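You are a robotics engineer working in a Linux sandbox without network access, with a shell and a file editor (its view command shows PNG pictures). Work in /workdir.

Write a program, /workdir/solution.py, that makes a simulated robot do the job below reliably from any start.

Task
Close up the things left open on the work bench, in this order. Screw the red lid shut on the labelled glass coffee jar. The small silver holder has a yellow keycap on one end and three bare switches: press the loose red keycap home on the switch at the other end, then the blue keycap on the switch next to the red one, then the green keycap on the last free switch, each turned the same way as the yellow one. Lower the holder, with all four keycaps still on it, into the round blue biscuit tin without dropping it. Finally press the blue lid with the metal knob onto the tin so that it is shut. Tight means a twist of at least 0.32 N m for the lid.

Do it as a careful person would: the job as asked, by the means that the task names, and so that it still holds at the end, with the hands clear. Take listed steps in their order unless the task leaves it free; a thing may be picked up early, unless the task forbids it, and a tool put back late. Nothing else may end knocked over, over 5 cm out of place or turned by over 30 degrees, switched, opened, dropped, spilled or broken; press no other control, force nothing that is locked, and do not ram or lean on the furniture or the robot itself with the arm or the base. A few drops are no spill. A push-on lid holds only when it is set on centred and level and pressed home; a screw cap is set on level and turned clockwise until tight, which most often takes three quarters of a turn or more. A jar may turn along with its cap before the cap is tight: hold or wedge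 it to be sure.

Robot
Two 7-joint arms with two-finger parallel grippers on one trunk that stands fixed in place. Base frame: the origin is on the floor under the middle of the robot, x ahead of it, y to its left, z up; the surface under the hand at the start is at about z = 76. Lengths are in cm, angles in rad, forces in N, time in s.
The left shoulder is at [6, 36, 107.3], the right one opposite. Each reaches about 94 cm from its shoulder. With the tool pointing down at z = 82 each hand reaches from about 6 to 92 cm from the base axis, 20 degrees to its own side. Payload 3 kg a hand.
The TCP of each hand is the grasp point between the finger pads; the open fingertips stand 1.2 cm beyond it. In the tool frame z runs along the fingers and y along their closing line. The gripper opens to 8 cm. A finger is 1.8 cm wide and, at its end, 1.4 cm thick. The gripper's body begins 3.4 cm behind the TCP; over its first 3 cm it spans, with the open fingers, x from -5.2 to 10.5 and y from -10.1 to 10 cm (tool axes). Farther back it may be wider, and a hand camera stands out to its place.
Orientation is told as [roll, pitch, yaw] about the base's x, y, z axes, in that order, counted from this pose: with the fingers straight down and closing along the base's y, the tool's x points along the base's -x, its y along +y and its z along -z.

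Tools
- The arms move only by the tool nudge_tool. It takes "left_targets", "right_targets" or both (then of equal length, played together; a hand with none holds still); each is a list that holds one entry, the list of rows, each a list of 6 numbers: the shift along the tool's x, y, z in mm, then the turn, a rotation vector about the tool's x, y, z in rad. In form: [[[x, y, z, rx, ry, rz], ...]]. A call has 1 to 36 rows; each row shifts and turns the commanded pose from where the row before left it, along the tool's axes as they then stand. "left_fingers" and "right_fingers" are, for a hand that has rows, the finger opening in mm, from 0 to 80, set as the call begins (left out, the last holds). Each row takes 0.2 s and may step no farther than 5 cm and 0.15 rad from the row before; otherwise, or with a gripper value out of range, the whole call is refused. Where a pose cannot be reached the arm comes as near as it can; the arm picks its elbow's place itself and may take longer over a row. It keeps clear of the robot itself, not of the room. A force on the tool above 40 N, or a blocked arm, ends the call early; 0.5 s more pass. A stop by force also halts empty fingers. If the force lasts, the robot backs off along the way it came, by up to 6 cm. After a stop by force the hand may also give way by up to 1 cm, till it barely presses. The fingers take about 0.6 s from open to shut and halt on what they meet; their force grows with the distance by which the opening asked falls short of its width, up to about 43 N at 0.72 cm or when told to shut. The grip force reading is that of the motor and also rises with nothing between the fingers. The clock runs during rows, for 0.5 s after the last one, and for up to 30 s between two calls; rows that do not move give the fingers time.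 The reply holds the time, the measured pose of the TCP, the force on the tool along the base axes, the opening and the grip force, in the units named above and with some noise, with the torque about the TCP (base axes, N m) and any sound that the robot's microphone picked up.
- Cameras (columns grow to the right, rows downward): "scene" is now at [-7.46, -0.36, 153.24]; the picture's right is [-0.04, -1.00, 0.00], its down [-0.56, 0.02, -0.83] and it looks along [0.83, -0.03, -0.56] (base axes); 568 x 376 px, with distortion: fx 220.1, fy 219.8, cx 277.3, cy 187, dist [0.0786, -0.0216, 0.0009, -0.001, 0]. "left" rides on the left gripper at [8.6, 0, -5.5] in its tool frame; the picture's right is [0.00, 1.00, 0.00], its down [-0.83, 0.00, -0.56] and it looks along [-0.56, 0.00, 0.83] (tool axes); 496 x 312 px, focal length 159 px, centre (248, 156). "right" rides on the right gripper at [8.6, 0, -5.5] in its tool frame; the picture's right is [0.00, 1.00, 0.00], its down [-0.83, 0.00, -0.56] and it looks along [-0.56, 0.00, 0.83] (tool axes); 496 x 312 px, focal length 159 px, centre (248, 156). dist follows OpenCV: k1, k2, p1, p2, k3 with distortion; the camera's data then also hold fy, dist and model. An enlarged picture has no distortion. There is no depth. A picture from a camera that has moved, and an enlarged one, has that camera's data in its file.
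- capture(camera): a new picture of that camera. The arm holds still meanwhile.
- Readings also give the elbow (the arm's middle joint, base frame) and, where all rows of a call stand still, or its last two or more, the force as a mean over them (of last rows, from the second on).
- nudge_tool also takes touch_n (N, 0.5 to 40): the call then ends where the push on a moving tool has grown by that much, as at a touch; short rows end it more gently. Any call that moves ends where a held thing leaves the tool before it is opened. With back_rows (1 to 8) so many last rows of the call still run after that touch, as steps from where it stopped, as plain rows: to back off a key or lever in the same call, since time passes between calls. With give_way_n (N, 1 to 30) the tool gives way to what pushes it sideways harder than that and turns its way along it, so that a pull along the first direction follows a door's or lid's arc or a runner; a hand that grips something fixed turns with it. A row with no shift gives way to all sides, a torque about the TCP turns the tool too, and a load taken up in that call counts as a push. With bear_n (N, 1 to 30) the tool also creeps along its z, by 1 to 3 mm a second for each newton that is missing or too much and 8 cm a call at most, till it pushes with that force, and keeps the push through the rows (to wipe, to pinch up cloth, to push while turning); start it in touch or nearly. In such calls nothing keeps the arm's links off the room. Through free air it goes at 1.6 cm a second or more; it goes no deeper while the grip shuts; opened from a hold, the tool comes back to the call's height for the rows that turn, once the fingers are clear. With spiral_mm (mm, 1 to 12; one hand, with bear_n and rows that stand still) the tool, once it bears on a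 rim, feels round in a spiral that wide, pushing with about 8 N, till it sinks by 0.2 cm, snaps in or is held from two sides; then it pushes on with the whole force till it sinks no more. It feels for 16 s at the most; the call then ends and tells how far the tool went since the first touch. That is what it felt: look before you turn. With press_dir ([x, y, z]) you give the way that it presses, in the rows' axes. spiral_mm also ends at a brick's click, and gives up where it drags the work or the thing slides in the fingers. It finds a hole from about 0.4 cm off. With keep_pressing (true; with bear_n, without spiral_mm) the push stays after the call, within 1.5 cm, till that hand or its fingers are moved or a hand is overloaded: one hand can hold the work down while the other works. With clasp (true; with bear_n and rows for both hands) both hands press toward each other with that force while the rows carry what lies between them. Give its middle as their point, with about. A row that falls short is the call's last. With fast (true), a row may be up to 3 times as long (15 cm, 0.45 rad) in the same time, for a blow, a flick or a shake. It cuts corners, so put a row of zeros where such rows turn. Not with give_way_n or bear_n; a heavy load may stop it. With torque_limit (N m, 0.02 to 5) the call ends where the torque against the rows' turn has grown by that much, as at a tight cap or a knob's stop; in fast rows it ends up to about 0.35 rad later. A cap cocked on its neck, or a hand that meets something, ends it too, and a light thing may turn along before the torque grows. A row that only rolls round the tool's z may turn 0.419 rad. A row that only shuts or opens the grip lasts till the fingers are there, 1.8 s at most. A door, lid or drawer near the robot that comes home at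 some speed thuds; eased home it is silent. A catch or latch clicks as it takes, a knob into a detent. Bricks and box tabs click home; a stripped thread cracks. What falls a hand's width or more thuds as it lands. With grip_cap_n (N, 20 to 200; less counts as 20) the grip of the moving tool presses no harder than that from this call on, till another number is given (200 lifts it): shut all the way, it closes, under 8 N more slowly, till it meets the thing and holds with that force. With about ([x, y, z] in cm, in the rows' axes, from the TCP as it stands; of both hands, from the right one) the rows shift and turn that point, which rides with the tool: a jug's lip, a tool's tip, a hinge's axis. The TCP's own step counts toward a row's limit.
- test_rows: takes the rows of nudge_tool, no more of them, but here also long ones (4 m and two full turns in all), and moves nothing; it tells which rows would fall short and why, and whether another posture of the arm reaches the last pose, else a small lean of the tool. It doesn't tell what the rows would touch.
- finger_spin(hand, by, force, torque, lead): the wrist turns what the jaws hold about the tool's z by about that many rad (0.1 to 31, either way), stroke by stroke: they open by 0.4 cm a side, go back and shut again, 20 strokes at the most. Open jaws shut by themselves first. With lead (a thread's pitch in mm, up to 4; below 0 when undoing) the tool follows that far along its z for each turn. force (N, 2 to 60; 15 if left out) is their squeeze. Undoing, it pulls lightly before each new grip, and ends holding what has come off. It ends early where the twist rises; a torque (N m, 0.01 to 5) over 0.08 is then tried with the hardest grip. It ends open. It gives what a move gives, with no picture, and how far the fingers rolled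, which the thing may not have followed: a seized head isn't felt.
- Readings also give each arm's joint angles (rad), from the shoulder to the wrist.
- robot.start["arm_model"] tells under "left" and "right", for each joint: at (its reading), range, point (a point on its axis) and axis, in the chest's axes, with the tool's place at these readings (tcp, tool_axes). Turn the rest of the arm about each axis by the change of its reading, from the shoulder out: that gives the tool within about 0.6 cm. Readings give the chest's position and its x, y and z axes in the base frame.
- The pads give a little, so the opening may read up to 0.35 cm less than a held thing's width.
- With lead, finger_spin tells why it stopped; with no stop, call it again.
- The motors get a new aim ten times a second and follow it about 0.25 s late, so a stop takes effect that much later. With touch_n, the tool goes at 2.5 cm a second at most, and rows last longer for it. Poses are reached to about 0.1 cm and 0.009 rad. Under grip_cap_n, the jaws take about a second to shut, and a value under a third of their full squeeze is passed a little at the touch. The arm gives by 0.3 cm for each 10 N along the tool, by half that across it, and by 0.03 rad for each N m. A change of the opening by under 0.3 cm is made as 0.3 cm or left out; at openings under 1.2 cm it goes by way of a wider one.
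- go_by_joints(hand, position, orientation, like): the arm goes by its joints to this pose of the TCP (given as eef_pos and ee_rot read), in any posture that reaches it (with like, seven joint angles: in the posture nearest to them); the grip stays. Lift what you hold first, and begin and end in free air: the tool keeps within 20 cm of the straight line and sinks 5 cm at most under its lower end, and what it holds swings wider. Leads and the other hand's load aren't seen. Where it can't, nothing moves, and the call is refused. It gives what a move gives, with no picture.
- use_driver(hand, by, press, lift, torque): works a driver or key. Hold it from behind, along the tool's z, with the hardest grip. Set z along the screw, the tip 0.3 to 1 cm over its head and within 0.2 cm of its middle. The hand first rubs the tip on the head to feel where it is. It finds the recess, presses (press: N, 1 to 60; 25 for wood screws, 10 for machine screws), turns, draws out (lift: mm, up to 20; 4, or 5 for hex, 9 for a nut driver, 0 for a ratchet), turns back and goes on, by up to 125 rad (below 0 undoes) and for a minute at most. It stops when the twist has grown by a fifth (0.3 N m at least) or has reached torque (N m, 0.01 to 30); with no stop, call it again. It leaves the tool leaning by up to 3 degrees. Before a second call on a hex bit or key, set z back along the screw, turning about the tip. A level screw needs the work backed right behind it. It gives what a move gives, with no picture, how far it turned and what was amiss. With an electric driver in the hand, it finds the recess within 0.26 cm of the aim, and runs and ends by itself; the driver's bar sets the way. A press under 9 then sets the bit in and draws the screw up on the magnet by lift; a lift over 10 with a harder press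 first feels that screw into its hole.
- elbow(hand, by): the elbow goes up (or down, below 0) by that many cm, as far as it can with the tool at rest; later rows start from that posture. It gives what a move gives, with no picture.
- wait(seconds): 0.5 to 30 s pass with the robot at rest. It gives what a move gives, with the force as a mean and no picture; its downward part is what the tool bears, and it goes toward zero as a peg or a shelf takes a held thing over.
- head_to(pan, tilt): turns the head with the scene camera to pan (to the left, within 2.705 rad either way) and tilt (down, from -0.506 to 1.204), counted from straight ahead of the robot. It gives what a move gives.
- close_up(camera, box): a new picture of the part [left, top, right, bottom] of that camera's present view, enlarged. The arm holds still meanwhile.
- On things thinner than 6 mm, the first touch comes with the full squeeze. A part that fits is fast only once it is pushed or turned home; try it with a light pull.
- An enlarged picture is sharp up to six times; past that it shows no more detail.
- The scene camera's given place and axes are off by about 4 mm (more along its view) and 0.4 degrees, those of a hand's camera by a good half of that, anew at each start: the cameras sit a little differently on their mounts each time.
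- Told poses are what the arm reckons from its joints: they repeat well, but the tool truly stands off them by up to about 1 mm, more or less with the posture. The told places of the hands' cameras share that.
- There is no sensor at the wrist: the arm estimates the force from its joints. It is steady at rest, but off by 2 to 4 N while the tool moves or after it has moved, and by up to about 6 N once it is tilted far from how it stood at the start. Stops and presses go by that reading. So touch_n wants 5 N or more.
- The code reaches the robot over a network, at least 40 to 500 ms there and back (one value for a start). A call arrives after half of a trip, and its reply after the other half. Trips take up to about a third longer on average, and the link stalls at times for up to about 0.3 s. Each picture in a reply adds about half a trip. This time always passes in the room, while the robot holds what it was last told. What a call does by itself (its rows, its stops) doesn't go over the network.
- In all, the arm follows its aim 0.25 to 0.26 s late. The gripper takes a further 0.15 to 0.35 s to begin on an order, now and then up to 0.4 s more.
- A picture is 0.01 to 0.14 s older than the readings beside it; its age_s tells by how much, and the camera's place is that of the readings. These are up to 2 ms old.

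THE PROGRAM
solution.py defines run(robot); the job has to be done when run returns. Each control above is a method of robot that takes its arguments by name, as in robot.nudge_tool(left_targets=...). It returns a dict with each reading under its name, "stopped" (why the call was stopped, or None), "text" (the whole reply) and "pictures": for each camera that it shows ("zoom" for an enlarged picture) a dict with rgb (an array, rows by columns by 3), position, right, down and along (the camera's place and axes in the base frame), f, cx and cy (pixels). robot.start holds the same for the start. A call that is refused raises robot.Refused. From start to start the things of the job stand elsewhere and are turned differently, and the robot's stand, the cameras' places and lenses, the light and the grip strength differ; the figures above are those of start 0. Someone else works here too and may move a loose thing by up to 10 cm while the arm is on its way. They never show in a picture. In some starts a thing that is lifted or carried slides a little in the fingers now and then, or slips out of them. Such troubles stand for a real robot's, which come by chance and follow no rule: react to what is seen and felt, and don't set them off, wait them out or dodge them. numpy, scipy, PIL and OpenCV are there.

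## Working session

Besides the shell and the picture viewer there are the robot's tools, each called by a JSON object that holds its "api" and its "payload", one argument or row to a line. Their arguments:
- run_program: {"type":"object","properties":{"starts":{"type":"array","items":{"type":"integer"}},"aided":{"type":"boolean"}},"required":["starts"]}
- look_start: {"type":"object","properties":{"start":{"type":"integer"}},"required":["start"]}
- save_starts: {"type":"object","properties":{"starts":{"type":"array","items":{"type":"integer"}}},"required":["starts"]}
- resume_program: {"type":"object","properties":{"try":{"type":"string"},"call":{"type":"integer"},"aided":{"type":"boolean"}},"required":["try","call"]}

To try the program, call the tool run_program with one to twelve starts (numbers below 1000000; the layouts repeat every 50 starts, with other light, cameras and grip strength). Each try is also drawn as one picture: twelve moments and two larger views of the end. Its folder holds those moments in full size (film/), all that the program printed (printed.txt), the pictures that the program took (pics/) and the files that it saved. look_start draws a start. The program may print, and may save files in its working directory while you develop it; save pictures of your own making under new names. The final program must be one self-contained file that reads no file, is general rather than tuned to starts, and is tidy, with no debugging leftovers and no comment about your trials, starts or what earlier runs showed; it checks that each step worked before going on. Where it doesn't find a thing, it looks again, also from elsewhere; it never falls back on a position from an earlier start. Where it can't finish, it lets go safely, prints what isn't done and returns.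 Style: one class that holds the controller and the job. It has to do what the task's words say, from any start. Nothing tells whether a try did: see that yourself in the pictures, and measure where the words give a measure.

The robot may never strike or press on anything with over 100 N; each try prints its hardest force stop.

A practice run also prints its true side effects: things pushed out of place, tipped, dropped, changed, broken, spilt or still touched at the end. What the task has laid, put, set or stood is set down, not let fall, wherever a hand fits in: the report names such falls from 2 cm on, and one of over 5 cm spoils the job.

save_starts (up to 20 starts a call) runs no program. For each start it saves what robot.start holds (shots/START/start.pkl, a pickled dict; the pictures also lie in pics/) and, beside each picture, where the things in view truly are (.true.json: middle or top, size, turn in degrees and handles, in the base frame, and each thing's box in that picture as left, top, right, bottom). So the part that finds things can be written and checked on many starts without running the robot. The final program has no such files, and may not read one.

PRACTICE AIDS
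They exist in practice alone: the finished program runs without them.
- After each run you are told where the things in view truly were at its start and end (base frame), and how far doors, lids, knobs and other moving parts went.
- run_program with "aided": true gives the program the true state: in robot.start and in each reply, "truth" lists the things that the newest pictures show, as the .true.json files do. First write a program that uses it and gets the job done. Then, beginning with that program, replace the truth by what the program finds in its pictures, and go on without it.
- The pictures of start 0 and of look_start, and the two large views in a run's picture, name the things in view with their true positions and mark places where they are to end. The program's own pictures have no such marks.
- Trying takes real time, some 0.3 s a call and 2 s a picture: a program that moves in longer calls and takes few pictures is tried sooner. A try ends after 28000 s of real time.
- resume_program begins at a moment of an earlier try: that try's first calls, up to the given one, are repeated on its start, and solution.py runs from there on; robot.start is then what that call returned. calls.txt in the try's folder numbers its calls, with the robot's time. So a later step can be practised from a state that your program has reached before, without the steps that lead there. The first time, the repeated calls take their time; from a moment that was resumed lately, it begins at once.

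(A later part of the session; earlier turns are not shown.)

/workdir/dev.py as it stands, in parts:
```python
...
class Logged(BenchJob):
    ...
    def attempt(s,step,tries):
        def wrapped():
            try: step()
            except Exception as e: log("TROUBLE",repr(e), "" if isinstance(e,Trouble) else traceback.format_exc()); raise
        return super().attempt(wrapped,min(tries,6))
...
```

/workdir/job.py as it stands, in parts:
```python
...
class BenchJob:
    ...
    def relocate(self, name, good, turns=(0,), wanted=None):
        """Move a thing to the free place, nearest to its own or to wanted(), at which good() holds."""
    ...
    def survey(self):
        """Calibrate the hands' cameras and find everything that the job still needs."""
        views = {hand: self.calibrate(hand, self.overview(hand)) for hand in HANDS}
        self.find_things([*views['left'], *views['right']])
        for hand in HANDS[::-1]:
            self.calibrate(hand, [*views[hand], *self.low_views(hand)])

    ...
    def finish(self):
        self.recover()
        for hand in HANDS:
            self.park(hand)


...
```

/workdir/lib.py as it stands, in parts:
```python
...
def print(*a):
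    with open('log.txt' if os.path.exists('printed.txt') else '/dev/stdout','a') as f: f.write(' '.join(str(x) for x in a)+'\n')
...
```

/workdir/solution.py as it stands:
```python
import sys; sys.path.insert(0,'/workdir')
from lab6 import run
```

```bash
cd /workdir && cat parts/60_eyes.py parts/90_job.py; cat dev.py sol_dev.py lab5.py lab6.py df.sh
```

```text
    # ------------------------------------------------------------- cameras

    def view(self, hand, picture, load=True):
        """The view in a picture just taken by a hand's camera; with load, what it holds is blanked."""
        view = corrected({'eye': np.array(picture['position']), 'axes': camera_axes(picture), 'f': picture['f'],
                          'centre': np.array([picture['cx'], picture['cy']]) - 0.5}, self.mount_error[hand])
        pose, half = self.measured(hand), self.gap(hand) / 2
        covers = [list(product([1.9], (-20, 20), (-3.9, -9)))]
        covers += [[(x, side * (half + out), z) for x in (-1, 1) for out, z in FINGER_PROFILE] for side in (-1, 1)]
        if load and self.held[hand]:
            name, grip, _ = self.held[hand]
            body = np.vstack([[shift, 0, 0] + ring(radius, z) for shift, radius, height in BULK[name]
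                              for z in (-0.1, height + 0.2)])
            on_thing = pose_on(np.zeros(4), grip)
            covers.append((body - on_thing[:3]) @ tool_axes(on_thing))
        view['tone'] = np.log(cv2.GaussianBlur(picture['rgb'].astype(np.float32), (0, 0), 0.6) + 4) - self.cast[hand]
        covered = np.zeros(view['tone'].shape[:2], np.uint8)
        for cover in covers:
            at = np.clip(pixels(view, pose[:3] + cover @ tool_axes(pose).T), -3e4, 3e4)
            cv2.fillConvexPoly(covered, cv2.convexHull(at.astype(np.int32)), 1)
        view['tone'][covered > 0] = np.nan
        return view

    def capture(self, hand):
        return self.view(hand, self.call('capture', camera=hand)['pictures'][hand])

    def zoom(self, hand, centre, radius, load=True):
        """An enlarged view of a ball of this centre and radius."""
        pose, lens = self.measured(hand), self.robot.start['pictures'][hand]
        offset, axes = self.mount[hand]
        x, y, z = axes.T @ (tool_axes(pose).T @ (centre - pose[:3]) - offset)
        height, width = lens['rgb'].shape[:2]
        half = np.array([width / height, 1]) * np.clip(radius * lens['f'] / max(z, 1), height / 12, height / 2)
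        middle = np.array([lens['cx'], lens['cy']]) + lens['f'] * np.array([x, y]) / max(z, 1)
        middle = np.clip(middle, half, [width, height] - half)
        box = [int(round(value)) for value in (*(middle - half), *(middle + half))]
        return self.view(hand, self.call('close_up', camera=hand, box=box)['pictures']['zoom'], load)

    def overview(self, hand):
        """Views of the bench from above, with the hand turned and shifted between them."""
        near, far = ((56, 17), (54, 40)) if hand == 'left' else ((58, -4), (56, -22))
        shift, views = 5 * (self.overviews > 0) * heading(2.4 * self.overviews), []
        for (x, y), height, turn in ((far, 30, 0), (far, 30, 2.7), (near, 24, 2.9),
                                     (near, 24, 1.45), (near, 24, 0), (near, 24, -1.45)):
            self.travel(hand, np.r_[shift + [x, y, TABLE + height], -SIDE[hand] * turn, 0, 0], rest=2)
            views.append(self.capture(hand))
        return views

    def low_views(self, hand):
        """Views from close over a free spot amid the work, the hand turning about its axis."""
        small = [place for name, place in self.places.items() if name in (*CAPS, 'holder', 'red lid')]
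        middle = np.mean(small or list(self.places.values()), axis=0)[:2]
        spots = sorted(product(range(-16, 17, 2), range(-24, 25, 2), (6, 9, 13, 21)),
                       key=lambda spot: np.hypot(spot[0], spot[1]) + 6 * spot[2])
        for x, y, height in spots:
            spot = np.r_[middle + [x, y], TABLE + height]
            poses = [np.r_[spot, self.azimuth(hand, spot) + SIDE[hand] * twist, 0, 0]
                     for twist in np.linspace(TWIST[1] - 0.3, TWIST[0] + 0.3, 10)]
            if all(self.slack(hand, pose) > 0 and self.is_clear(hand, pose, 80) for pose in poses):
                for pose in poses[::3]:
                    self.travel(hand, pose, rest=3)
                    yield self.capture(hand)
                return

    def calibrate(self, hand, views):
        """Work out afresh how a hand's camera sits and takes colours; gives the views thus corrected."""
        cast = colour_cast(views[:6])
        views = [corrected({**view, 'tone': view['tone'] - cast}, -self.mount_error[hand]) for view in views]
        self.cast[hand] += cast
        self.mount_error[hand] = mount_error(views)
        return [corrected(view, self.mount_error[hand]) for view in views]

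    def survey(self):
        """Calibrate the hands' cameras and find everything that the job still needs."""
        views = {hand: self.calibrate(hand, self.overview(hand)) for hand in HANDS}
        self.find_things([*views['left'], *views['right']])
        for hand in HANDS[::-1]:
            self.calibrate(hand, [*views[hand], *self.low_views(hand)])

    def look_around(self):
        self.find_things([view for hand in HANDS for view in self.overview(hand)])

    def find_things(self, views):
        """Take the things' rough places, and the map of what else is on the bench, from views."""
        self.overviews += 1
        self.places, plane = {}, grid(MAP_X, MAP_Y, TABLE, FINE)
        bare = self.map_table(views)
        reach = np.min([np.linalg.norm((plane - self.shoulder[hand])[..., :2], axis=2) for hand in HANDS], axis=0)
        allowed = (self.map_value(self.table_edge, plane) > 0) & (reach < 90)
        found = {name: search(views, LOOKS[name], allowed)
                 for name in ('jar', 'shut jar', 'red lid', 'tin', 'blue lid')}
        self.lid_on = self.lid_on or found['shut jar'][0] > max(found['red lid'][0], 0.45)
        self.places = {name: place for name, (_, place) in found.items()}
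        shut_jar = self.places.pop('shut jar')
        if self.lid_on:
            self.places['jar'] = shut_jar
            del self.places['red lid']
        if not self.packed:
            holder = self.places['holder'] = search(views, LOOKS['holder'], allowed, np.arange(36) * PI / 18)[1]
            along, across = (abs((plane - holder[:3]) @ heading(holder[3] + turn)) for turn in (0, PI / 2))
            for cap in set(CAPS) - set(self.fitted):
                score, self.places[cap] = search(views, LOOKS[cap], allowed)
                raised, place = search(views, LOOKS['raised ' + cap], (along < 6) & (across < 2.2))
                if raised > score:
                    self.places[cap] = place + [0, 0, SWITCH_TOP, 0]
        self.map_clutter(bare)
        with suppress(Trouble):     # the jar is measured again before it is used
            self.look_into_jar(self.nearer_hand(self.places['jar']))

    def map_table(self, views):
        """Map how far each point is from the table's edge; gives where its wood lies bare."""
        plane = grid(MAP_X, MAP_Y, TABLE, CELL)
        seen = [blur(colour(sample(view, pixels(view, plane)), 'wood'), 0.8) for view in views]
        bare = np.sort(np.nan_to_num(seen), axis=0)[-2:].mean(axis=0) > 0.7
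        cells = np.argwhere(large_parts(ndimage.binary_opening(bare, np.ones((5, 5))), 400)).astype(np.int32)
        table = cv2.fillConvexPoly(np.zeros(bare.shape, np.uint8), cv2.convexHull(cells[:, ::-1].copy()), 1)
        self.table_edge = CELL * ndimage.distance_transform_edt(table)
        return bare

    def map_clutter(self, bare):
        """Map how far each point is from the things that are not the job's."""
        plane, other = grid(MAP_X, MAP_Y, TABLE, CELL), (self.table_edge > 1.5) & ~bare
        for name, place in self.places.items():
            for shift, radius, _ in BULK[name]:
                other &= np.linalg.norm((plane - place[:3] - shift * heading(place[3]))[..., :2], axis=2) > radius + 1
        other = ndimage.binary_opening(other, np.ones((3, 3)))
        other = ndimage.binary_fill_holes(ndimage.binary_closing(other, np.ones((7, 7))))
        self.clutter = CELL * ndimage.distance_transform_edt(~large_parts(other, 30)) - 0.4

    def outline(self, name):
        if name == 'jar' and self.lid_on:
            return OUTLINES['shut jar']
        if name == 'holder':
            return OUTLINES[name] + [(KEYCAP + [x, 0, CAP_SEAT], hue(cap))
                                     if cap in self.fitted or cap not in CAPS else (SWITCH_BODY + [x, 0, 0], 'dark')
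                                     for cap, x in SWITCH.items()]
        return OUTLINES[name]

    def look(self, hand, name):
        """Measure the place of a thing that is near the hand and about where it is taken to be."""
        height, radius, least = SIGHT[name]
        view = self.zoom(hand, self.places[name][:3] + [0, 0, height], radius)
        if name in CAPS:
            self.make_out_keycap(view, name)
            return view
        turns = (0, 0.1, -0.1) if name == 'holder' else None
        quality, pose = locate(view, self.outline(name), self.places[name], turns)
        eased, other = fit_outline(view, self.outline(name), pose, (0, 1, 2), 0.25)
        if np.linalg.norm((other - pose)[:3]) < 0.45:     # allow for an error in the camera's height
            quality = max(quality, eased)
        if quality < least or name == 'holder' and not self.shows_a_keycap(view, pose):
            raise Trouble(f'the {name} is not where it was')
        self.places[name] = pose[:4]
        return view

    def shows_a_keycap(self, view, holder):
        """Whether one of the fitted keycaps is where a holder at this pose would have it."""
        for cap in ('yellow keycap', *self.fitted):
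            spot = placed(np.array([SWITCH[cap], 0, 2.6]), holder)
            area, middle = blob(view, hue(cap), spot, 1.8)
            if area > 0.4 and np.linalg.norm(middle - spot) < 0.75:
                return True
        return False

    def make_out_keycap(self, view, cap):
        """Find a keycap's place and whether it stands, lies on its side or top, or lies anyhow."""
        place = self.places[cap].copy()
        area, middle = blob(view, hue(cap), place[:3] + [0, 0, 0.55], 3.2)
        if not 1.2 < area < 7:
            raise Trouble(f'the {cap} is not where it was')
        place[:2], raised = middle[:2], place[2] > TABLE + 1
        for neighbour in set(SWITCH) - {cap} if raised else ():
            view['tone'][ndimage.binary_dilation(colour(view['tone'], hue(neighbour)) > 0.5, iterations=4)] = np.nan
        quality, pose = max((locate(view, [(KEYCAP, name)], place, (0, 0.4, -0.4, 0.8))
                             for name in ([hue(cap)] if raised else [hue(cap), '-wood'])), key=lambda fit: fit[0])
        scores = read_letter(view, cap, pose)
        if quality > SIGHT[cap][2] and scores.max() > 0.7:
            tilt, pose[3] = 0.0, wrap(pose[3] + scores.argmax() * PI / 2)
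        else:
            (quality, pose), tilt = max(((locate(view, [(toppled_keycap(tilt), hue(cap))], place, turns), tilt)
                                         for tilt, turns in ((PI, (0, 0.4, -0.4, 0.8)),
                                                             (ON_SIDE, tuple(np.arange(12) * PI / 6)))),
                                        key=lambda fit: fit[0][0])
            if quality < 0.68 or raised:
                tilt, pose = None, place
        if raised and (tilt is None or abs(np.sin(2 * (pose[3] - self.places['holder'][3]))) > 0.5):
            tilt, pose[3] = None, self.places['holder'][3]
        self.places[cap], self.tilt[cap] = pose[:4], tilt

    def read_legend(self, hand):
        """See which way the yellow keycap is turned on the holder."""
        holder = self.places['holder']
        pose = np.r_[holder[:3] + SWITCH['yellow keycap'] * heading(holder[3]) + [0, 0, CAP_SEAT], holder[3], 0, 0]
        scores = read_letter(self.zoom(hand, pose[:3] + [0, 0, 0.5], 2.0), 'yellow keycap', pose, leeway=0.6)
        if scores.max() < 0.6:
            raise Trouble('the yellow keycap cannot be read')
        self.legend_turn = scores.argmax() * PI / 2

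    def inspect(self, name, then=lambda hand: None):
        """Go over a thing to measure it, from another side if it cannot be made out."""
        place, (opening, _, _, hover) = self.places[name], HANDLING[name]
        options = []
        for hand, turn, more, pitch in product(HANDS, range(8), (0, 3, 7, 13), LEANS):
            pose = self.unwound(hand, pose_on(place, (0, SIGHT[name][0] + hover + more, turn * PI / 4, pitch)))
            if self.slack(hand, pose) > 0 and self.is_clear(hand, pose, opening):
                eye = pose[:3] + tool_axes(pose) @ self.mount[hand][0]
                hidden = self.clearance(np.linspace(place[:3] + [0, 0, 1], eye, 10), [name]) < 0.5
                effort = 2 * self.parked[hand] + 0.3 * abs(pose[3] - self.aim[hand][3])
                end_on = abs(np.cos(turn * PI / 4)) * (name == 'holder')
                options.append((more + 20 * (hidden + abs(pitch)) + effort + 2 * end_on, hand, pose))
        why = Trouble(f'the {name} is out of reach')
        for _, hand, pose in sorted(options, key=lambda option: option[0])[:3]:
            self.travel(hand, pose, fingers=opening, rest=2)
            try:
                self.look(hand, name)
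                return then(hand)
            except Trouble as trouble:
                why = trouble
        raise why

    def in_hand(self, hand, points, radius, free):
        """Fit the held thing's outline: the quality, its offset in the tool's axes, and its roll."""
        name, grip, _ = self.held[hand]
        pose = self.measured(hand)
        found = meant = np.r_[pose[:3] - [0, 0, grip[1]], pose[3], 0, 0]
        view = self.zoom(hand, meant[:3] + [0, 0, SIGHT[name][0]], radius, load=False)
        for reach in (0.25 * radius, 0.08 * radius):
            quality, found = fit_outline(view, [(points, hue(name))], found, free, reach)
        return quality, tool_axes(pose).T @ (found - meant)[:3], found[5]

    def lid_offset(self, hand):
        quality, offset, _ = self.in_hand(hand, RED_LID, 5.0, (0, 1, 2))
        return offset * [1, 0, 0] if quality > 0.6 else np.zeros(3)

    def keycap_in_hand(self, hand):
        """The fit's quality, how far the keycap has slid along the tool's x, and its roll."""
        points = KEYCAP + 0.054 * (KEYCAP[:, 2:] > 0.5) * heading(PI / 2 - self.held[hand][1][2])
        quality, offset, roll = self.in_hand(hand, points, 1.8, (0, 1, 2, 5))
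        return quality, offset[0] + 0.5 * offset[2], roll     # most of the height seen is error along the sight line

    # ------------------------------------------------------------- the job

    def recover(self):
        """Stand down what is held, let go and rise clear."""
        if self.bracing:
            self.release_jar()
        for hand in HANDS:
            if self.held[hand]:
                name, _, origin = self.held[hand]
                try:
                    self.check_hold(hand)
                    self.set_down(hand, next(self.free_places(name, origin), origin))
                except Trouble:
                    self.held[hand] = None
                    self.places.setdefault(name, origin)
            if not self.parked[hand]:
                self.set_fingers(hand, max(self.opening[hand], min(80, 10 * self.gap(hand) + 12)), rest=3)
                pose = self.aim[hand].copy()
                pose[2] = max(pose[2], TABLE + 22)
                self.follow(hand, [pose, pose * [1, 1, 1, 1, 0, 0]], step=2)

    def attempt(self, step, tries):
        """Do a step, finding the things anew before each further try; False if no try works."""
        for count in range(tries):
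            try:
                if count:
                    self.recover()
                    (self.look_around if count % 2 else self.survey)()
                step()
                return True
            except Exception as why:    # whatever went wrong, let go and look again
                print('trouble:', why)
        return False

    def run(self):
        steps = [('finding the things', self.survey, 3),
                 ('reading the yellow keycap', lambda: self.inspect('holder', self.read_legend), 5),
                 ('screwing the jar shut', self.close_jar, 6),
                 *[(f'fitting the {cap}', lambda cap=cap: self.fit_keycap(cap), 12) for cap in CAPS],
                 ('lowering the holder into the tin', self.pack_holder, 6),
                 ('shutting the tin', self.shut_tin, 6),
                 ('standing the jar back', self.return_jar, 3)]
        while steps and self.attempt(*steps[0][1:]):
            print('done:', steps.pop(0)[0])
        self.attempt(self.finish, 2)
        for name, _, _ in steps:
            print('not done:', name)

    def finish(self):
        self.recover()
        for hand in HANDS:
            self.park(hand)


def run(robot):
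    BenchJob(robot).run()
"""Development wrapper: logging, picture saving and truth (for the log only)."""
import pickle, builtins, traceback, time, sys
import numpy as np, cv2
import job
from job import *
np.set_printoptions(precision=2,suppress=True,linewidth=220)
def log(*a):
    with open('log.txt','a') as f: f.write(' '.join(str(x) for x in a)+'\n')
NAMES={'coffee jar':'jar','biscuit tin':'tin','keycap holder':'holder'}
def tname(t):
    n=t['name']
    if n=='lid': return 'red lid' if t['size'][0]<12 else 'blue lid'
    return NAMES.get(n,n)
def quiet(*a):
    log('PRINT',*a)
    if a[0]!='done:': builtins.print(*a)
job.print=quiet
def spy(name,fmt):
    f=getattr(job,name)
    def g(*a,**k):
        r=f(*a,**k); log('     ',name,fmt(r,*a)); return r
    setattr(job,name,g)
spy('locate',lambda r,*a:'Q %.2f %s'%r)
spy('read_letter',lambda r,*a:r)
spy('mount_error',lambda r,*a:r)
spy('search',lambda r,v,look,*a:str([k for k in LOOKS if LOOKS[k] is look])+' %.2f %s'%(r[0],r[1][[0,1,3]]))
spy('blob',lambda r,v,n,*a:'%s %.1f'%(n,r[0]))
class Logged(BenchJob):
    def __init__(s,robot):
        s.n=0; s.bias={h:np.zeros(3) for h in HANDS}; s.true={}; s.touched=set()
        super().__init__(robot); s.note(robot.start)
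    def note(s,r):
        for h in HANDS:
            if s.held[h]: s.touched.add(s.held[h][0])
        for t in r.get('truth',[]):
            if 'size' in t:
                n=tname(t); old=s.true.get(n); s.true[n]=t
                if old and (n in BULK or n=='cell tester') and n not in s.touched and not (n=='red lid' and s.lid_on) and n not in s.fitted:
                    if np.linalg.norm(np.subtract(old['centre'],t['centre']))>.8: log('DRIFT',n,old['centre'],old['yaw'],'->',t['centre'],t['yaw'],'tilt',t['tilt'])
                s.touched.discard(n)
    def call(s,name,**kw):
        try: r=super().call(name,**kw)
        except Exception as e: log('REFUSED',name,e); raise
        s.n+=1; s.note(r); st=s.state
        f=sys._getframe(1); chain=[]; tag=''
        while f and len(chain)<3:
            if f.f_code.co_name not in('follow','move','call','<lambda>','wrapped','attempt','run','<module>','capture','zoom','<listcomp>','<dictcomp>') and not f.f_code.co_filename.endswith('dev.py'):
                chain.append(f.f_code.co_name)
                if not tag: tag={'overview':'survey','low_views':'low','look':f.f_locals.get('name'),'in_hand':'held%s'%f.f_locals.get('name')}.get(chain[-1],chain[-1].replace('_',''))
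            f=f.f_back
        if name in('capture','close_up'):
            for k,p in r['pictures'].items():
                p=dict(p); p['camera']=h=kw['camera']; p['tag']=tag; p['truth']={tname(t):t for t in r.get('truth',[]) if 'size' in t}
                p['state']={k:v for k,v in st.items() if k not in('pictures','arm_model','text','truth')}
                p['places']={k:np.array(v) for k,v in s.places.items()}; p['held']=dict(s.held); p['fitted']=list(s.fitted); p['lid_on']=s.lid_on; p['chain']=chain
                p['cal']=(s.cast[h].copy(),s.mount_error[h].copy())
                ok,png=cv2.imencode('.png',p.pop('rgb')[...,::-1]); p['png']=png
                pickle.dump(p,open('p%03d_%s_%s_%s.pkl'%(s.n,kw['camera'],'z' if name=='close_up' else 'w',tag.replace(' ','')),'wb'))
            log('%3d'%s.n,name,kw['camera'],tag); return r
        h=kw.get('hand') or ('left' if 'left_targets' in kw else 'right')
        ex=[l[:110] for l in r['text'].split('\n') if l and not l.startswith(('stops so far','left_','right_','chest','head','clock','left joints','right joints'))]
        held=s.held[h] and s.true.get(s.held[h][0])
        log('%3d %5.1f'%(s.n,st['clock']),h[0],'<'.join(chain),s.measured(h),'F',st[h+'_contact_force'],'Tz',st[h+'_torque'][2],'g',st[h+'_finger_gap'],st[h+'_grasp_force'],
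            (held['centre'],held['tilt']) if held and 'truth' in r else '',ex or '')
        return r
    def attempt(s,step,tries):
        def wrapped():
            try: step()
            except Exception as e: log("TROUBLE",repr(e), "" if isinstance(e,Trouble) else traceback.format_exc()); raise
        return super().attempt(wrapped,min(tries,6))
    def err(s,name):
        t=s.true.get(name); p=s.places.get(name)
        if t and p is not None: return '%s %s yaw %.3f tilt %s'%(name,p[:2]-t['centre'][:2],wrap(p[3]-np.radians(t['yaw'])) if name in CAPS+('holder',) else 0,t['tilt'])
    def look(s,hand,name,*a,**k):
        try: return super().look(hand,name,*a,**k)
        finally:
            log('      ERR',hand,s.err(name),'seen',s.tilt[name],s.places[name][2],s.true.get(name,{}).get('foot_top_z'))
            if name in s.true and s.true[name]['tilt']<2:
                e=s.places[name][:2]-s.true[name]['centre'][:2]
                if np.linalg.norm(e)<.3: s.bias[hand]=(s.bias[hand]+np.r_[e,0])/2
    def find_things(s,views):
        try: super().find_things(views)
        finally:
            log('      FOUND',[s.err(n) for n in s.places]); pickle.dump((s.clutter,s.table_edge,s.places),open('map%03d.pkl'%s.n,'wb'))
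    def in_hand(s,hand,*a):
        r=super().in_hand(hand,*a); name,grip,_=s.held[hand]; pose=s.measured(hand); t=s.true.get(name)
        log('      INHAND',name,'q %.2f'%r[0],r[1],'roll %.3f'%r[2],t and ('true',tool_axes(pose).T@(np.array(t['centre'])+s.bias[hand]-pose[:3]),t['tilt']))
        return r
import sys; sys.path.insert(0,'/workdir')
import dev
def run(robot): dev.Logged(robot).run()
import dev,pickle
from dev import *
def revive(robot,n=0):
    st=pickle.load(open('/workdir/shots/%d/start.pkl'%n,'rb'))
    s=Logged.__new__(Logged); s.n=0; s.bias={h:np.zeros(3) for h in HANDS}; s.true={}; s.touched=set()
    class R:
        start=st
    BenchJob.__init__(s,R); R.Refused=robot.Refused
    class P:
        start=st; Refused=robot.Refused
        def __getattr__(self,k): return getattr(robot,k)
    s.robot=P(); s.call('wait',seconds=.5); s.aim={h:s.measured(h) for h in HANDS}
    return s
def show(s,tag):
    r=s.call('capture',camera='left'); T={tname(t):t for t in r['truth'] if 'size' in t}
    print(tag,s.measured('left'),s.gap('left'),s.state['left_grasp_force'],s.state['left_contact_force'],s.snapped,[(k[0],T[k]['centre'],T[k]['tilt'],T[k]['yaw'],T[k]['foot_top_z'][0]) for k in ('green keycap','holder') if k in T])
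def run(robot):
    s=revive(robot); h='left'; yaw=s.aim[h][3]
    s.set_fingers(h,28,rest=3); show(s,'start')
    for rise in (.35,.2,0):
        t=s.true['green keycap']['centre']; pose=np.r_[t[0]-.03,t[1]-.1,77.6+TIP,yaw,0,0]
        s.move(h,pose+3*UP); s.lower(h,pose[2]+.35,step=.45,touch=9); s.set_fingers(h,19.5)
        for depth in (0.3, 0.55, 0.8):
            s.follow(h,[pose-depth*UP],step=.12,rest=1)
            if s.error(h)[2]<-.12: break
        pose[2]=s.measured(h)[2]-.04+rise; s.follow(h,[pose],rest=1); s.set_fingers(h,14.5,rest=3); show(s,'pinched %s'%rise)
        s.follow(h,[pose+.55*UP],step=.25,rest=2); show(s,'lift')
        s.follow(h,[pose+1.5*UP],step=.25,rest=2); show(s,'lift more')
        s.lower(h,pose[2],step=.15); s.set_fingers(h,28,rest=3); show(s,'down')
from lab5 import *
def run(robot):
    s=revive(robot); s.lid_on=True; s.opening={h:10*s.gap(h) for h in HANDS}
    s.fitted=list(CAPS[:2]) if s.state['clock']<600 else list(CAPS)
    s.recover()
    steps=[('survey',s.survey,2),('legend',lambda:s.inspect('holder',s.read_legend),3)]
    if len(s.fitted)==2: steps+=[('green',lambda:s.fit_keycap(CAPS[2]),4)]
    steps+=[('pack',s.pack_holder,3),('shut',s.shut_tin,3)]
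    for n,f,k in steps: print(n,s.attempt(f,k))
    s.finish()
grep -c ^ok $1; grep -E "FAIL|trouble" $1 | sed "s/'not done.*//; s/trouble: //g; s/no way to move/NW/g; s/ to a better place//g; s/'//g; s/  */ /g" | cut -c1-200
```

```bash
cd /workdir && cp job.py solution.py && (OMP_NUM_THREADS=1 python dry.py 0 150 > dA.txt 2>&1 & OMP_NUM_THREADS=1 python dry.py 150 300 > dB.txt 2>&1; wait); sh df.sh dA.txt; sh df.sh dB.txt; cat lab3.py lab4.py; cat dry.py
```

```text
149
FAIL seed 41 map 21 off [ 5. -10.] jar [76.1 19.6] holder [73.5 3.4 2.1] [jar, jar, holder, holder] jar moved 0.0 11s [no clear way for the right hand, no clear way for the right hand, 
148
FAIL seed 220 map 25 off [ 5. -0.] jar [55.2 14.8] holder [76.6 17.1 -2.1] [holder, jar, holder] jar moved 6.7 20s [NW the holder, NW the holder, 
FAIL seed 237 map 25 off [ 5. -0.] jar [81.3 1. ] holder [65.5 6.8 0.4] [jar, jar] jar moved 0.0 0s [NW the jar, NW the jar, 
import dev
from dev import *
class Lab(Logged):
    """drop each cap somewhere awkward, then fit it"""
    def spoil(s,cap,rng,mode):
        s.inspect(cap)
        def choose():
            return [o for o in s.grips(cap)][0][1:]
        hand,grip=s.fetch(cap,choose); place=s.held[hand][2]; H=s.places['holder']
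        if mode==0:
            c=place[:3]+[0,0,0]
        else:
            c=H[:3]+heading(H[3])*(SWITCH[cap]+rng.uniform(-1,1))+heading(H[3]+PI/2)*rng.uniform(-1,1)*(1 if mode==1 else 2.5)+[0,0,1.2]
        az=s.azimuth(hand,c)
        pose=np.r_[c+[0,0,4.2],az+PI+rng.uniform(-.6,.6)*0-SIDE[hand]*0+SIDE[hand]*rng.uniform(0,1),0,0]
        s.travel(hand,pose); pose[4]=rng.uniform(.7,1.0) if mode==0 else rng.uniform(0,.8); s.move(hand,pose)
        s.let_go(hand,place); log('SPOILT',mode); s.recover(); s.look_around()
    def run(s):
        rng=np.random.default_rng(int(abs(s.aim['right'][0])*1000))
        s.survey()
        for k,cap in enumerate(CAPS):
            try:
                s.arrange_holder(); s.spoil(cap,rng,(k+rng.integers(3))%3)
            except Trouble as e: log('LABTROUBLE',e); s.recover(); s.look_around()
            if not s.attempt(lambda:s.fit_keycap(cap),4): print('not done',cap); break
        s.finish()
import dev
from dev import *
class Moves(Logged):
    """makes the program's belief wrong, as if things had been moved"""
    def __init__(s,robot):
        super().__init__(robot); s.rng=np.random.default_rng(int(abs(s.aim['right'][0])*1000)); s.done=set(); s.on=False
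    def shift(s,key,name,p=.45):
        if not s.on or (key,name) in s.done: return
        s.done.add((key,name))
        if s.rng.random()>p: return
        for _ in range(200):
            pl=s.places[name].copy(); pl[:3]+=s.rng.choice([1.5,2.5,4,7,10])*heading(s.rng.uniform(0,7))
            if name in CAPS+('holder',): pl[3]+=s.rng.uniform(-.4,.4)
            if s.is_free(name,pl,.5): break
        else: return
        log('FAKE MOVE',key,name,pl-s.places[name]); s.places[name]=pl
    def survey(s): super().survey(); s.on=True
    def fetch(s,name,choose): s.shift('fetch',name); return super().fetch(name,choose)
    def look_into_jar(s,hand):
        if s.held[hand]: s.shift('into','jar')
        return super().look_into_jar(hand)
    def hover_over_switch(s,hand,cap,grip): s.shift(cap,'holder',.25); return super().hover_over_switch(hand,cap,grip)
    def best_packing(s,hand): s.shift('pack','tin'); return super().best_packing(hand)
    def travel(s,hand,goal,**k):
        return super().travel(hand,goal,**k)
class Slips(Logged):
    """lets go of things in the middle of a carry"""
    def __init__(s,robot):
        super().__init__(robot); s.rng=np.random.default_rng(int(abs(s.aim['right'][0])*1000)); s.done=set()
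    def move(s,hand,*path,**k):
        h=s.held[hand]
        if h and h[0] not in s.done and h[0] not in CAPS and len(path)>2:
            s.done.add(h[0]); pose=s.aim[hand].copy(); up=s.rng.choice([1,3,6,10]) if h[0]!='jar' else .6
            pose[2]+=up; d=path[-1][:2]-pose[:2]; pose[:2]+=d/np.linalg.norm(d)*s.rng.uniform(0,2)
            s.follow(hand,[pose]); log('FAKE SLIP',h[0],up)
            s.follow(hand,[],fingers=min(80,10*s.gap(hand)+8),rest=3); s.follow(hand,[],fingers=0,rest=4) if up>4 else None
        return super().move(hand,*path,**k)
import sys,pickle,time,numpy as np,job,builtins
from job import *
from pk import maps
np.set_printoptions(precision=1,suppress=True,linewidth=200)
M={k:pickle.load(open(f,'rb')) for k,f in maps().items()}
class Dry(BenchJob):
    def __init__(s,m,places):
        s.shoulder={'left':np.array([6,36,107.3]),'right':np.array([6,-36,107.3])}
        s.clutter,s.table_edge,_=m; s.places=places; s.true=dict(places)
        s.aim={h:PARKING[h].astype(float) for h in HANDS}; s.opening=dict.fromkeys(HANDS,80); s.held=dict.fromkeys(HANDS)
        s.parked=dict.fromkeys(HANDS,True); s.bracing=None; s.fitted=[]; s.lid_on=False; s.tilt=dict.fromkeys(BULK,0.); s.packed=False
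        s.snapped=False; s.blocked=[]; s.pinched_at=0; s.lid_turn=0; s.jar_moved=np.zeros(4); s.legend_turn=0
        s.state={h+'_joint angles':0 for h in HANDS}; s.ev=[]; s.mount={h:(np.array([8.6,0,-5.5]),None) for h in HANDS}
    def survey(s): pass
    def look_around(s): pass
    def read_legend(s,h): pass
    def raise_elbow(s,h): pass
    def measured(s,h): return s.aim[h].copy()
    def gap(s,h): return 7.3 if s.bracing and s.bracing[0]==h else 6.4
    def follow(s,h,path,fingers=None,**k):
        if fingers is not None: s.opening[h]=fingers
        s.parked[h]=False
        if path: s.aim[h]=s.unwound(h,path[-1])
        return True
    def is_gripping(s,h,n): return True
    def look(s,h,n): pass
    def sits_well(s,h,grip): return abs(np.sin(2*grip[2]))<.1
    def keycap_in_hand(s,h): return 1,0,.2
    def lid_offset(s,h): return np.zeros(3)
    def press(s,h,d): s.snapped=True; return True
    def run_lid_down(s,h): s.lid_on=True; s.lid_turn=4.4; s.let_go(h)
    def twist_tight(s,h,f): s.lid_turn+=.6; s.opening[h]=80
    def swing_to(s,h,poses,p): s.aim[h]=s.unwound(h,poses[0])
    def holder_is_in_tin(s): s.look_into_tin(s.nearer_hand(s.places['tin'])); return s.packed
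    def relocate(s,n,*a,**k): s.ev.append(n.split()[0]); return super().relocate(n,*a,**k)
    def attempt(s,step,tries): return super().attempt(step,min(tries,2))
def layout(seed):
    rng=np.random.default_rng(seed); k=list(M)[rng.integers(len(M))]; m=M[k]; P={n:p.copy() for n,p in m[2].items()}
    off=np.round((P['tin'][:2]-[70,-17])/5)*5; del P['jar'],P['holder']; s=Dry(m,P)
    for n in CAPS: P[n][3]=0
    while 1:
        p=np.r_[off+[rng.uniform(62,77),rng.uniform(1,20)],TABLE,rng.uniform(-PI,PI)]
        if s.is_free('holder',p,1.0): P['holder']=p; break
    while 1:
        p=np.r_[off+[rng.uniform(43,82),rng.uniform(0,56)],TABLE,0]
        if s.is_free('jar',p,1.5): P['jar']=p; break
    s.legend_turn=0 if abs(wrap(P['holder'][3]))<PI/2 else PI*(rng.random()<.5)
    return k,off,s
def one(seed):
    k,off,s=layout(seed); j,h=s.places['jar'].copy(),s.places['holder'].copy(); out=[]
    job.print=lambda *a:out.append(' '.join(map(str,a))) if a[0]!='done:' else None
    t=time.time(); s.run()
    return '%s seed %d map %d off %s jar %s holder %s %s jar moved %.1f %.0fs %s'%('FAIL' if any('not done' in o for o in out) else 'ok',seed,k,off,j[:2]-off,np.r_[h[:2]-off,h[3]],s.ev,np.linalg.norm(s.jar_moved[:2]),time.time()-t,out[:3])
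if __name__=='__main__':
    from multiprocessing import Pool
    with Pool(2) as p:
        for r in p.imap(one,range(int(sys.argv[1]),int(sys.argv[2])) if sys.argv[1].isdigit() else [int(l.split()[2]) for l in open(sys.argv[1]) if l.startswith('FAIL')]): builtins.print(r,flush=True)
```

```bash
cd /workdir && cat > lab7.py <<'EOF'
import dev
from dev import *
class Lab(Logged):
    def run(s):
        s.survey()
        j=s.places['jar'].copy()
        print('open move',s.attempt(lambda:s.relocate('jar',lambda:np.linalg.norm((s.places['jar']-j)[:2])>8),2), s.places['jar']-j)
        print('close',s.attempt(s.close_jar,2))
        print('moved',s.jar_moved)
        s.finish()
def run(robot): Lab(robot).run()
EOF
cat > solution.py <<'EOF'
import sys; sys.path.insert(0,'/workdir')
from lab7 import run
EOF
ls runs 2>/dev/null | tail -5; ls
```

```text
048_start39
049_start39
050_start39
051_start39
052_start39
__pycache__
build.sh
cal.pkl
cal.py
cal2.pkl
cal3.py
cal4.py
cal5.py
cal6.py
cal7.py
cal8.py
chk.py
dA.txt
dB.txt
data.py
dev.py
dev_old.py
df.sh
dry.py
dry1.txt
dry2.txt
ed.py
ev.py
ev10.py
ev11.py
ev12.py
ev13.py
ev2.py
ev3.py
ev4.py
ev5.py
ev6.py
ev7.py
ev8.py
ev9.py
fa.py
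ident.py
jf.py
job.py
job_044.py
jy.py
jy2.py
kin.py
lab.py
lab2.py
lab3.py
lab4.py
lab5.py
lab6.py
lab7.py
last.sh
let.py
let2.py
lg.sh
lib.py
mont.py
mp.py
mz.py
parts
parts_044
parts_aided_v1
pics
pk.py
qz.py
rect.py
runs
shots
sm.sh
sn.py
sol_044.py
sol_aided.py
sol_dev.py
solution.py
start0
tinclear.py
tr.py
vis0.py
vp.py
vs.sh
vw.py
wr.py
```

{"api": "run_program", "payload": {
  "starts": [51,62,73],
  "aided": true
}}

```text
start 51: the program ran to its end; ended at 296 s after 124 calls; force stops 0; side effects: none; picture: runs/053_start51/film.png
truly, at the start (base frame, cm): coffee jar middle [54.3, 52.3, 84.1], turned -140.0 degrees; keycap holder middle [68.3, 6.3, 77.0], turned -161.0 degrees; biscuit tin middle [70.0, -17.0, 80.2], turned -90.0 degrees; lid middle [49.0, 24.0, 77.3], turned -90.0 degrees; test button middle [75.0, 36.2, 78.1], slid to -0.0 (shut 0.0, open 0.2); blue keycap middle [61.0, 20.0, 76.5], turned 0.0 degrees; cell tester middle [75.0, 34.0, 77.8], turned -90.0 degrees; red keycap middle [69.0, 20.0, 76.5], turned 0.0 degrees; yellow keycap middle [64.6, 5.0, 78.5], turned -161.0 degrees; green keycap middle [69.0, 0.0, 76.5], turned 0.0 degrees; lid middle [50.5, -6.0, 77.7], turned -90.0 degrees; charger switch middle [77.0, 46.6, 78.9], turned to 10.0 degrees (shut 10.0, open -10.0); notebook middle [98.8, -19.1, 127.6], turned -93.0 degrees; cell charger middle [82.0, 50.0, 78.1], turned -90.0 degrees; microfibre cloth middle [95.9, 37.4, 127.0], its own corners [[82.4, 54.3, 122.8], [82.9, 22.1, 122.3], [111.2, 21.2, 127.4], [111.4, 53.5, 127.3]], 94% lying open; power bank box middle [92.8, 9.4, 136.5], turned -69.0 degrees
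truly, at the end (base frame, cm): coffee jar middle [54.2, 52.5, 84.1], turned -139.0 degrees; keycap holder middle [68.3, 6.3, 77.0], turned -161.0 degrees; biscuit tin middle [70.0, -17.0, 80.2], turned -90.0 degrees; lid middle [54.2, 52.5, 91.3], turned 109.0 degrees; cross screwdriver middle [45.0, -55.0, 77.5], turned -90.0 degrees; spare orange thumb stick middle [57.2, -54.6, 81.1], turned to 0.0 degrees (shut 0.0, open 22.0); spare blue thumb stick middle [57.2, -48.9, 81.1], turned to 0.0 degrees (shut 0.0, open 22.0); game controller middle [55.9, -52.0, 78.2], turned -90.0 degrees; spare direction pad middle [58.1, -47.1, 80.3], slid to -0.0 (shut 0.0, open 0.2)
truly, parts that move: test button slides from 0 (shut) to 2 (open) mm: -0 at the start, -0 to -0 on the way, -0 at the end; charger switch turns from 10 (shut) to -10 (open) degrees: 10 at the start, 10 to 10 on the way, 10 at the end; spare orange thumb stick turns from 0 (shut) to 22 (open) degrees: 0 at the start, 0 to 0 on the way, 0 at the end; spare blue thumb stick turns from 0 (shut) to 22 (open) degrees: 0 at the start, 0 to 0 on the way, 0 at the end; spare direction pad slides from 0 (shut) to 2 (open) mm: -0 at the start, -0 to -0 on the way, -0 at the end; spare next bumper slides from 0 (shut) to 1 (open) mm: -0 at the start, -0 to -0 on the way, -0 at the end; spare back bumper slides from 0 (shut) to 1 (open) mm: -0 at the start, -0 to -0 on the way, -0 at the end; spare throttle trigger slides from 0 (shut) to 4 (open) mm: -0 at the start, -0 to -0 on the way, -0 at the end
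open move True [ 7.57 -2.97  0.    0.  ]
close True
moved [-0.35  0.15  0.    0.  ]

start 62: the program ran to its end; ended at 323 s after 118 calls; force stops 0; side effects: none; picture: runs/053_start62/film.png
truly, at the start (base frame, cm): coffee jar middle [57.5, 27.9, 84.1], turned 160.0 degrees; keycap holder middle [66.8, 3.3, 77.0], turned -5.0 degrees; biscuit tin middle [65.0, -27.0, 80.2], turned -90.0 degrees; blue keycap middle [56.0, 10.0, 76.5], turned 0.0 degrees; red keycap middle [64.0, 10.0, 76.5], turned 0.0 degrees; lid middle [44.0, 14.0, 77.3], turned -90.0 degrees; lid middle [45.5, -16.0, 77.7], turned -90.0 degrees; test button middle [70.0, 26.2, 78.1], slid to -0.0 (shut 0.0, open 0.2); cell tester middle [70.0, 24.0, 77.8], turned -90.0 degrees; yellow keycap middle [70.7, 3.0, 78.5], turned -5.0 degrees; microfibre cloth middle [90.9, 27.4, 127.0], its own corners [[77.4, 44.3, 122.8], [77.9, 12.1, 122.3], [106.2, 11.1, 127.4], [106.4, 43.5, 127.3]], 94% lying open; charger switch middle [72.0, 36.6, 78.9], turned to 10.0 degrees (shut 10.0, open -10.0); green keycap middle [64.0, -10.0, 76.5], turned 0.0 degrees; power bank box middle [87.8, -0.6, 136.5], turned -69.0 degrees; rechargeable cell middle [86.6, 21.0, 76.9], turned 7.0 degrees; rechargeable cell middle [86.2, 23.9, 76.9], turned 7.0 degrees
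truly, at the end (base frame, cm): coffee jar middle [57.5, 27.8, 84.1], turned 160.0 degrees; keycap holder middle [66.8, 3.3, 77.0], turned -5.0 degrees; biscuit tin middle [65.0, -27.0, 80.2], turned -90.0 degrees; cross screwdriver middle [40.0, -65.0, 77.5], turned -90.0 degrees; game controller middle [50.9, -62.0, 78.2], turned -90.0 degrees; lid middle [57.5, 27.8, 91.3], turned 79.0 degrees; sticky notes middle [63.5, 62.0, 76.5], turned -85.0 degrees
truly, parts that move: test button slides from 0 (shut) to 2 (open) mm: -0 at the start, -0 to -0 on the way, -0 at the end; charger switch turns from 10 (shut) to -10 (open) degrees: 10 at the start, 10 to 10 on the way, 10 at the end; spare blue thumb stick turns from 0 (shut) to 22 (open) degrees: 0 at the start, 0 to 0 on the way, 0 at the end; spare orange thumb stick turns from 0 (shut) to 22 (open) degrees: 0 at the start, 0 to 0 on the way, 0 at the end; spare direction pad slides from 0 (shut) to 2 (open) mm: -0 at the start, -0 to -0 on the way, -0 at the end; tester bay spring slides from 0 (shut) to 3 (open) mm: -0 at the start, -0 to -0 on the way, -0 at the end; spare back bumper slides from 0 (shut) to 1 (open) mm: -0 at the start, -0 to -0 on the way, -0 at the end; spare brake trigger slides from 0 (shut) to 4 (open) mm: -0 at the start, -0 to -0 on the way, -0 at the end
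open move True [-2.92 -7.58  0.    0.  ]
close True
moved [0.01 0.08 0.   0.  ]

start 73: the program ran to its end; ended at 329 s after 126 calls; force stops 0; side effects: none; picture: runs/053_start73/film.png
truly, at the start (base frame, cm): coffee jar middle [66.5, 46.8, 84.1], turned 144.0 degrees; keycap holder middle [74.5, 10.5, 77.0], turned 157.0 degrees; biscuit tin middle [70.0, -17.0, 80.2], turned -90.0 degrees; lid middle [49.0, 24.0, 77.3], turned -90.0 degrees; blue keycap middle [61.0, 20.0, 76.5], turned 0.0 degrees; red keycap middle [69.0, 20.0, 76.5], turned 0.0 degrees; lid middle [50.5, -6.0, 77.7], turned -90.0 degrees; yellow keycap middle [70.9, 12.0, 78.5], turned 157.0 degrees; cell tester middle [75.0, 34.0, 77.8], turned -90.0 degrees; charger switch middle [77.0, 46.6, 78.9], turned to 10.0 degrees (shut 10.0, open -10.0); green keycap middle [69.0, 0.0, 76.5], turned 0.0 degrees
truly, at the end (base frame, cm): coffee jar middle [66.8, 46.9, 84.1], turned 142.0 degrees; keycap holder middle [74.5, 10.5, 77.0], turned 157.0 degrees; biscuit tin middle [70.0, -17.0, 80.2], turned -90.0 degrees; cross screwdriver middle [45.0, -55.0, 77.5], turned -90.0 degrees; game controller middle [55.9, -52.0, 78.2], turned -90.0 degrees; lid middle [66.8, 46.9, 91.3], turned 99.0 degrees
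truly, parts that move: charger switch turns from 10 (shut) to -10 (open) degrees: 10 at the start, 10 to 10 on the way, 10 at the end; spare orange thumb stick turns from 0 (shut) to 22 (open) degrees: 0 at the start, 0 to 0 on the way, 0 at the end; spare blue thumb stick turns from 0 (shut) to 22 (open) degrees: 0 at the start, 0 to 0 on the way, 0 at the end; spare direction pad slides from 0 (shut) to 2 (open) mm: -0 at the start, -0 to -0 on the way, -0 at the end; test button slides from 0 (shut) to 2 (open) mm: -0 at the start, -0 to -0 on the way, -0 at the end; spare back bumper slides from 0 (shut) to 1 (open) mm: -0 at the start, -0 to -0 on the way, -0 at the end; kitchen scale tare button slides from 0 (shut) to 2 (open) mm: -0 at the start, -0 to -0 on the way, -0 at the end; charger bay one spring slides from 0 (shut) to 3 (open) mm: -0 at the start, -0 to -0 on the way, -0 at the end
open move True [-2.88 -7.48  0.    0.  ]
close True
moved [0.07 0.07 0.   0.  ]
```

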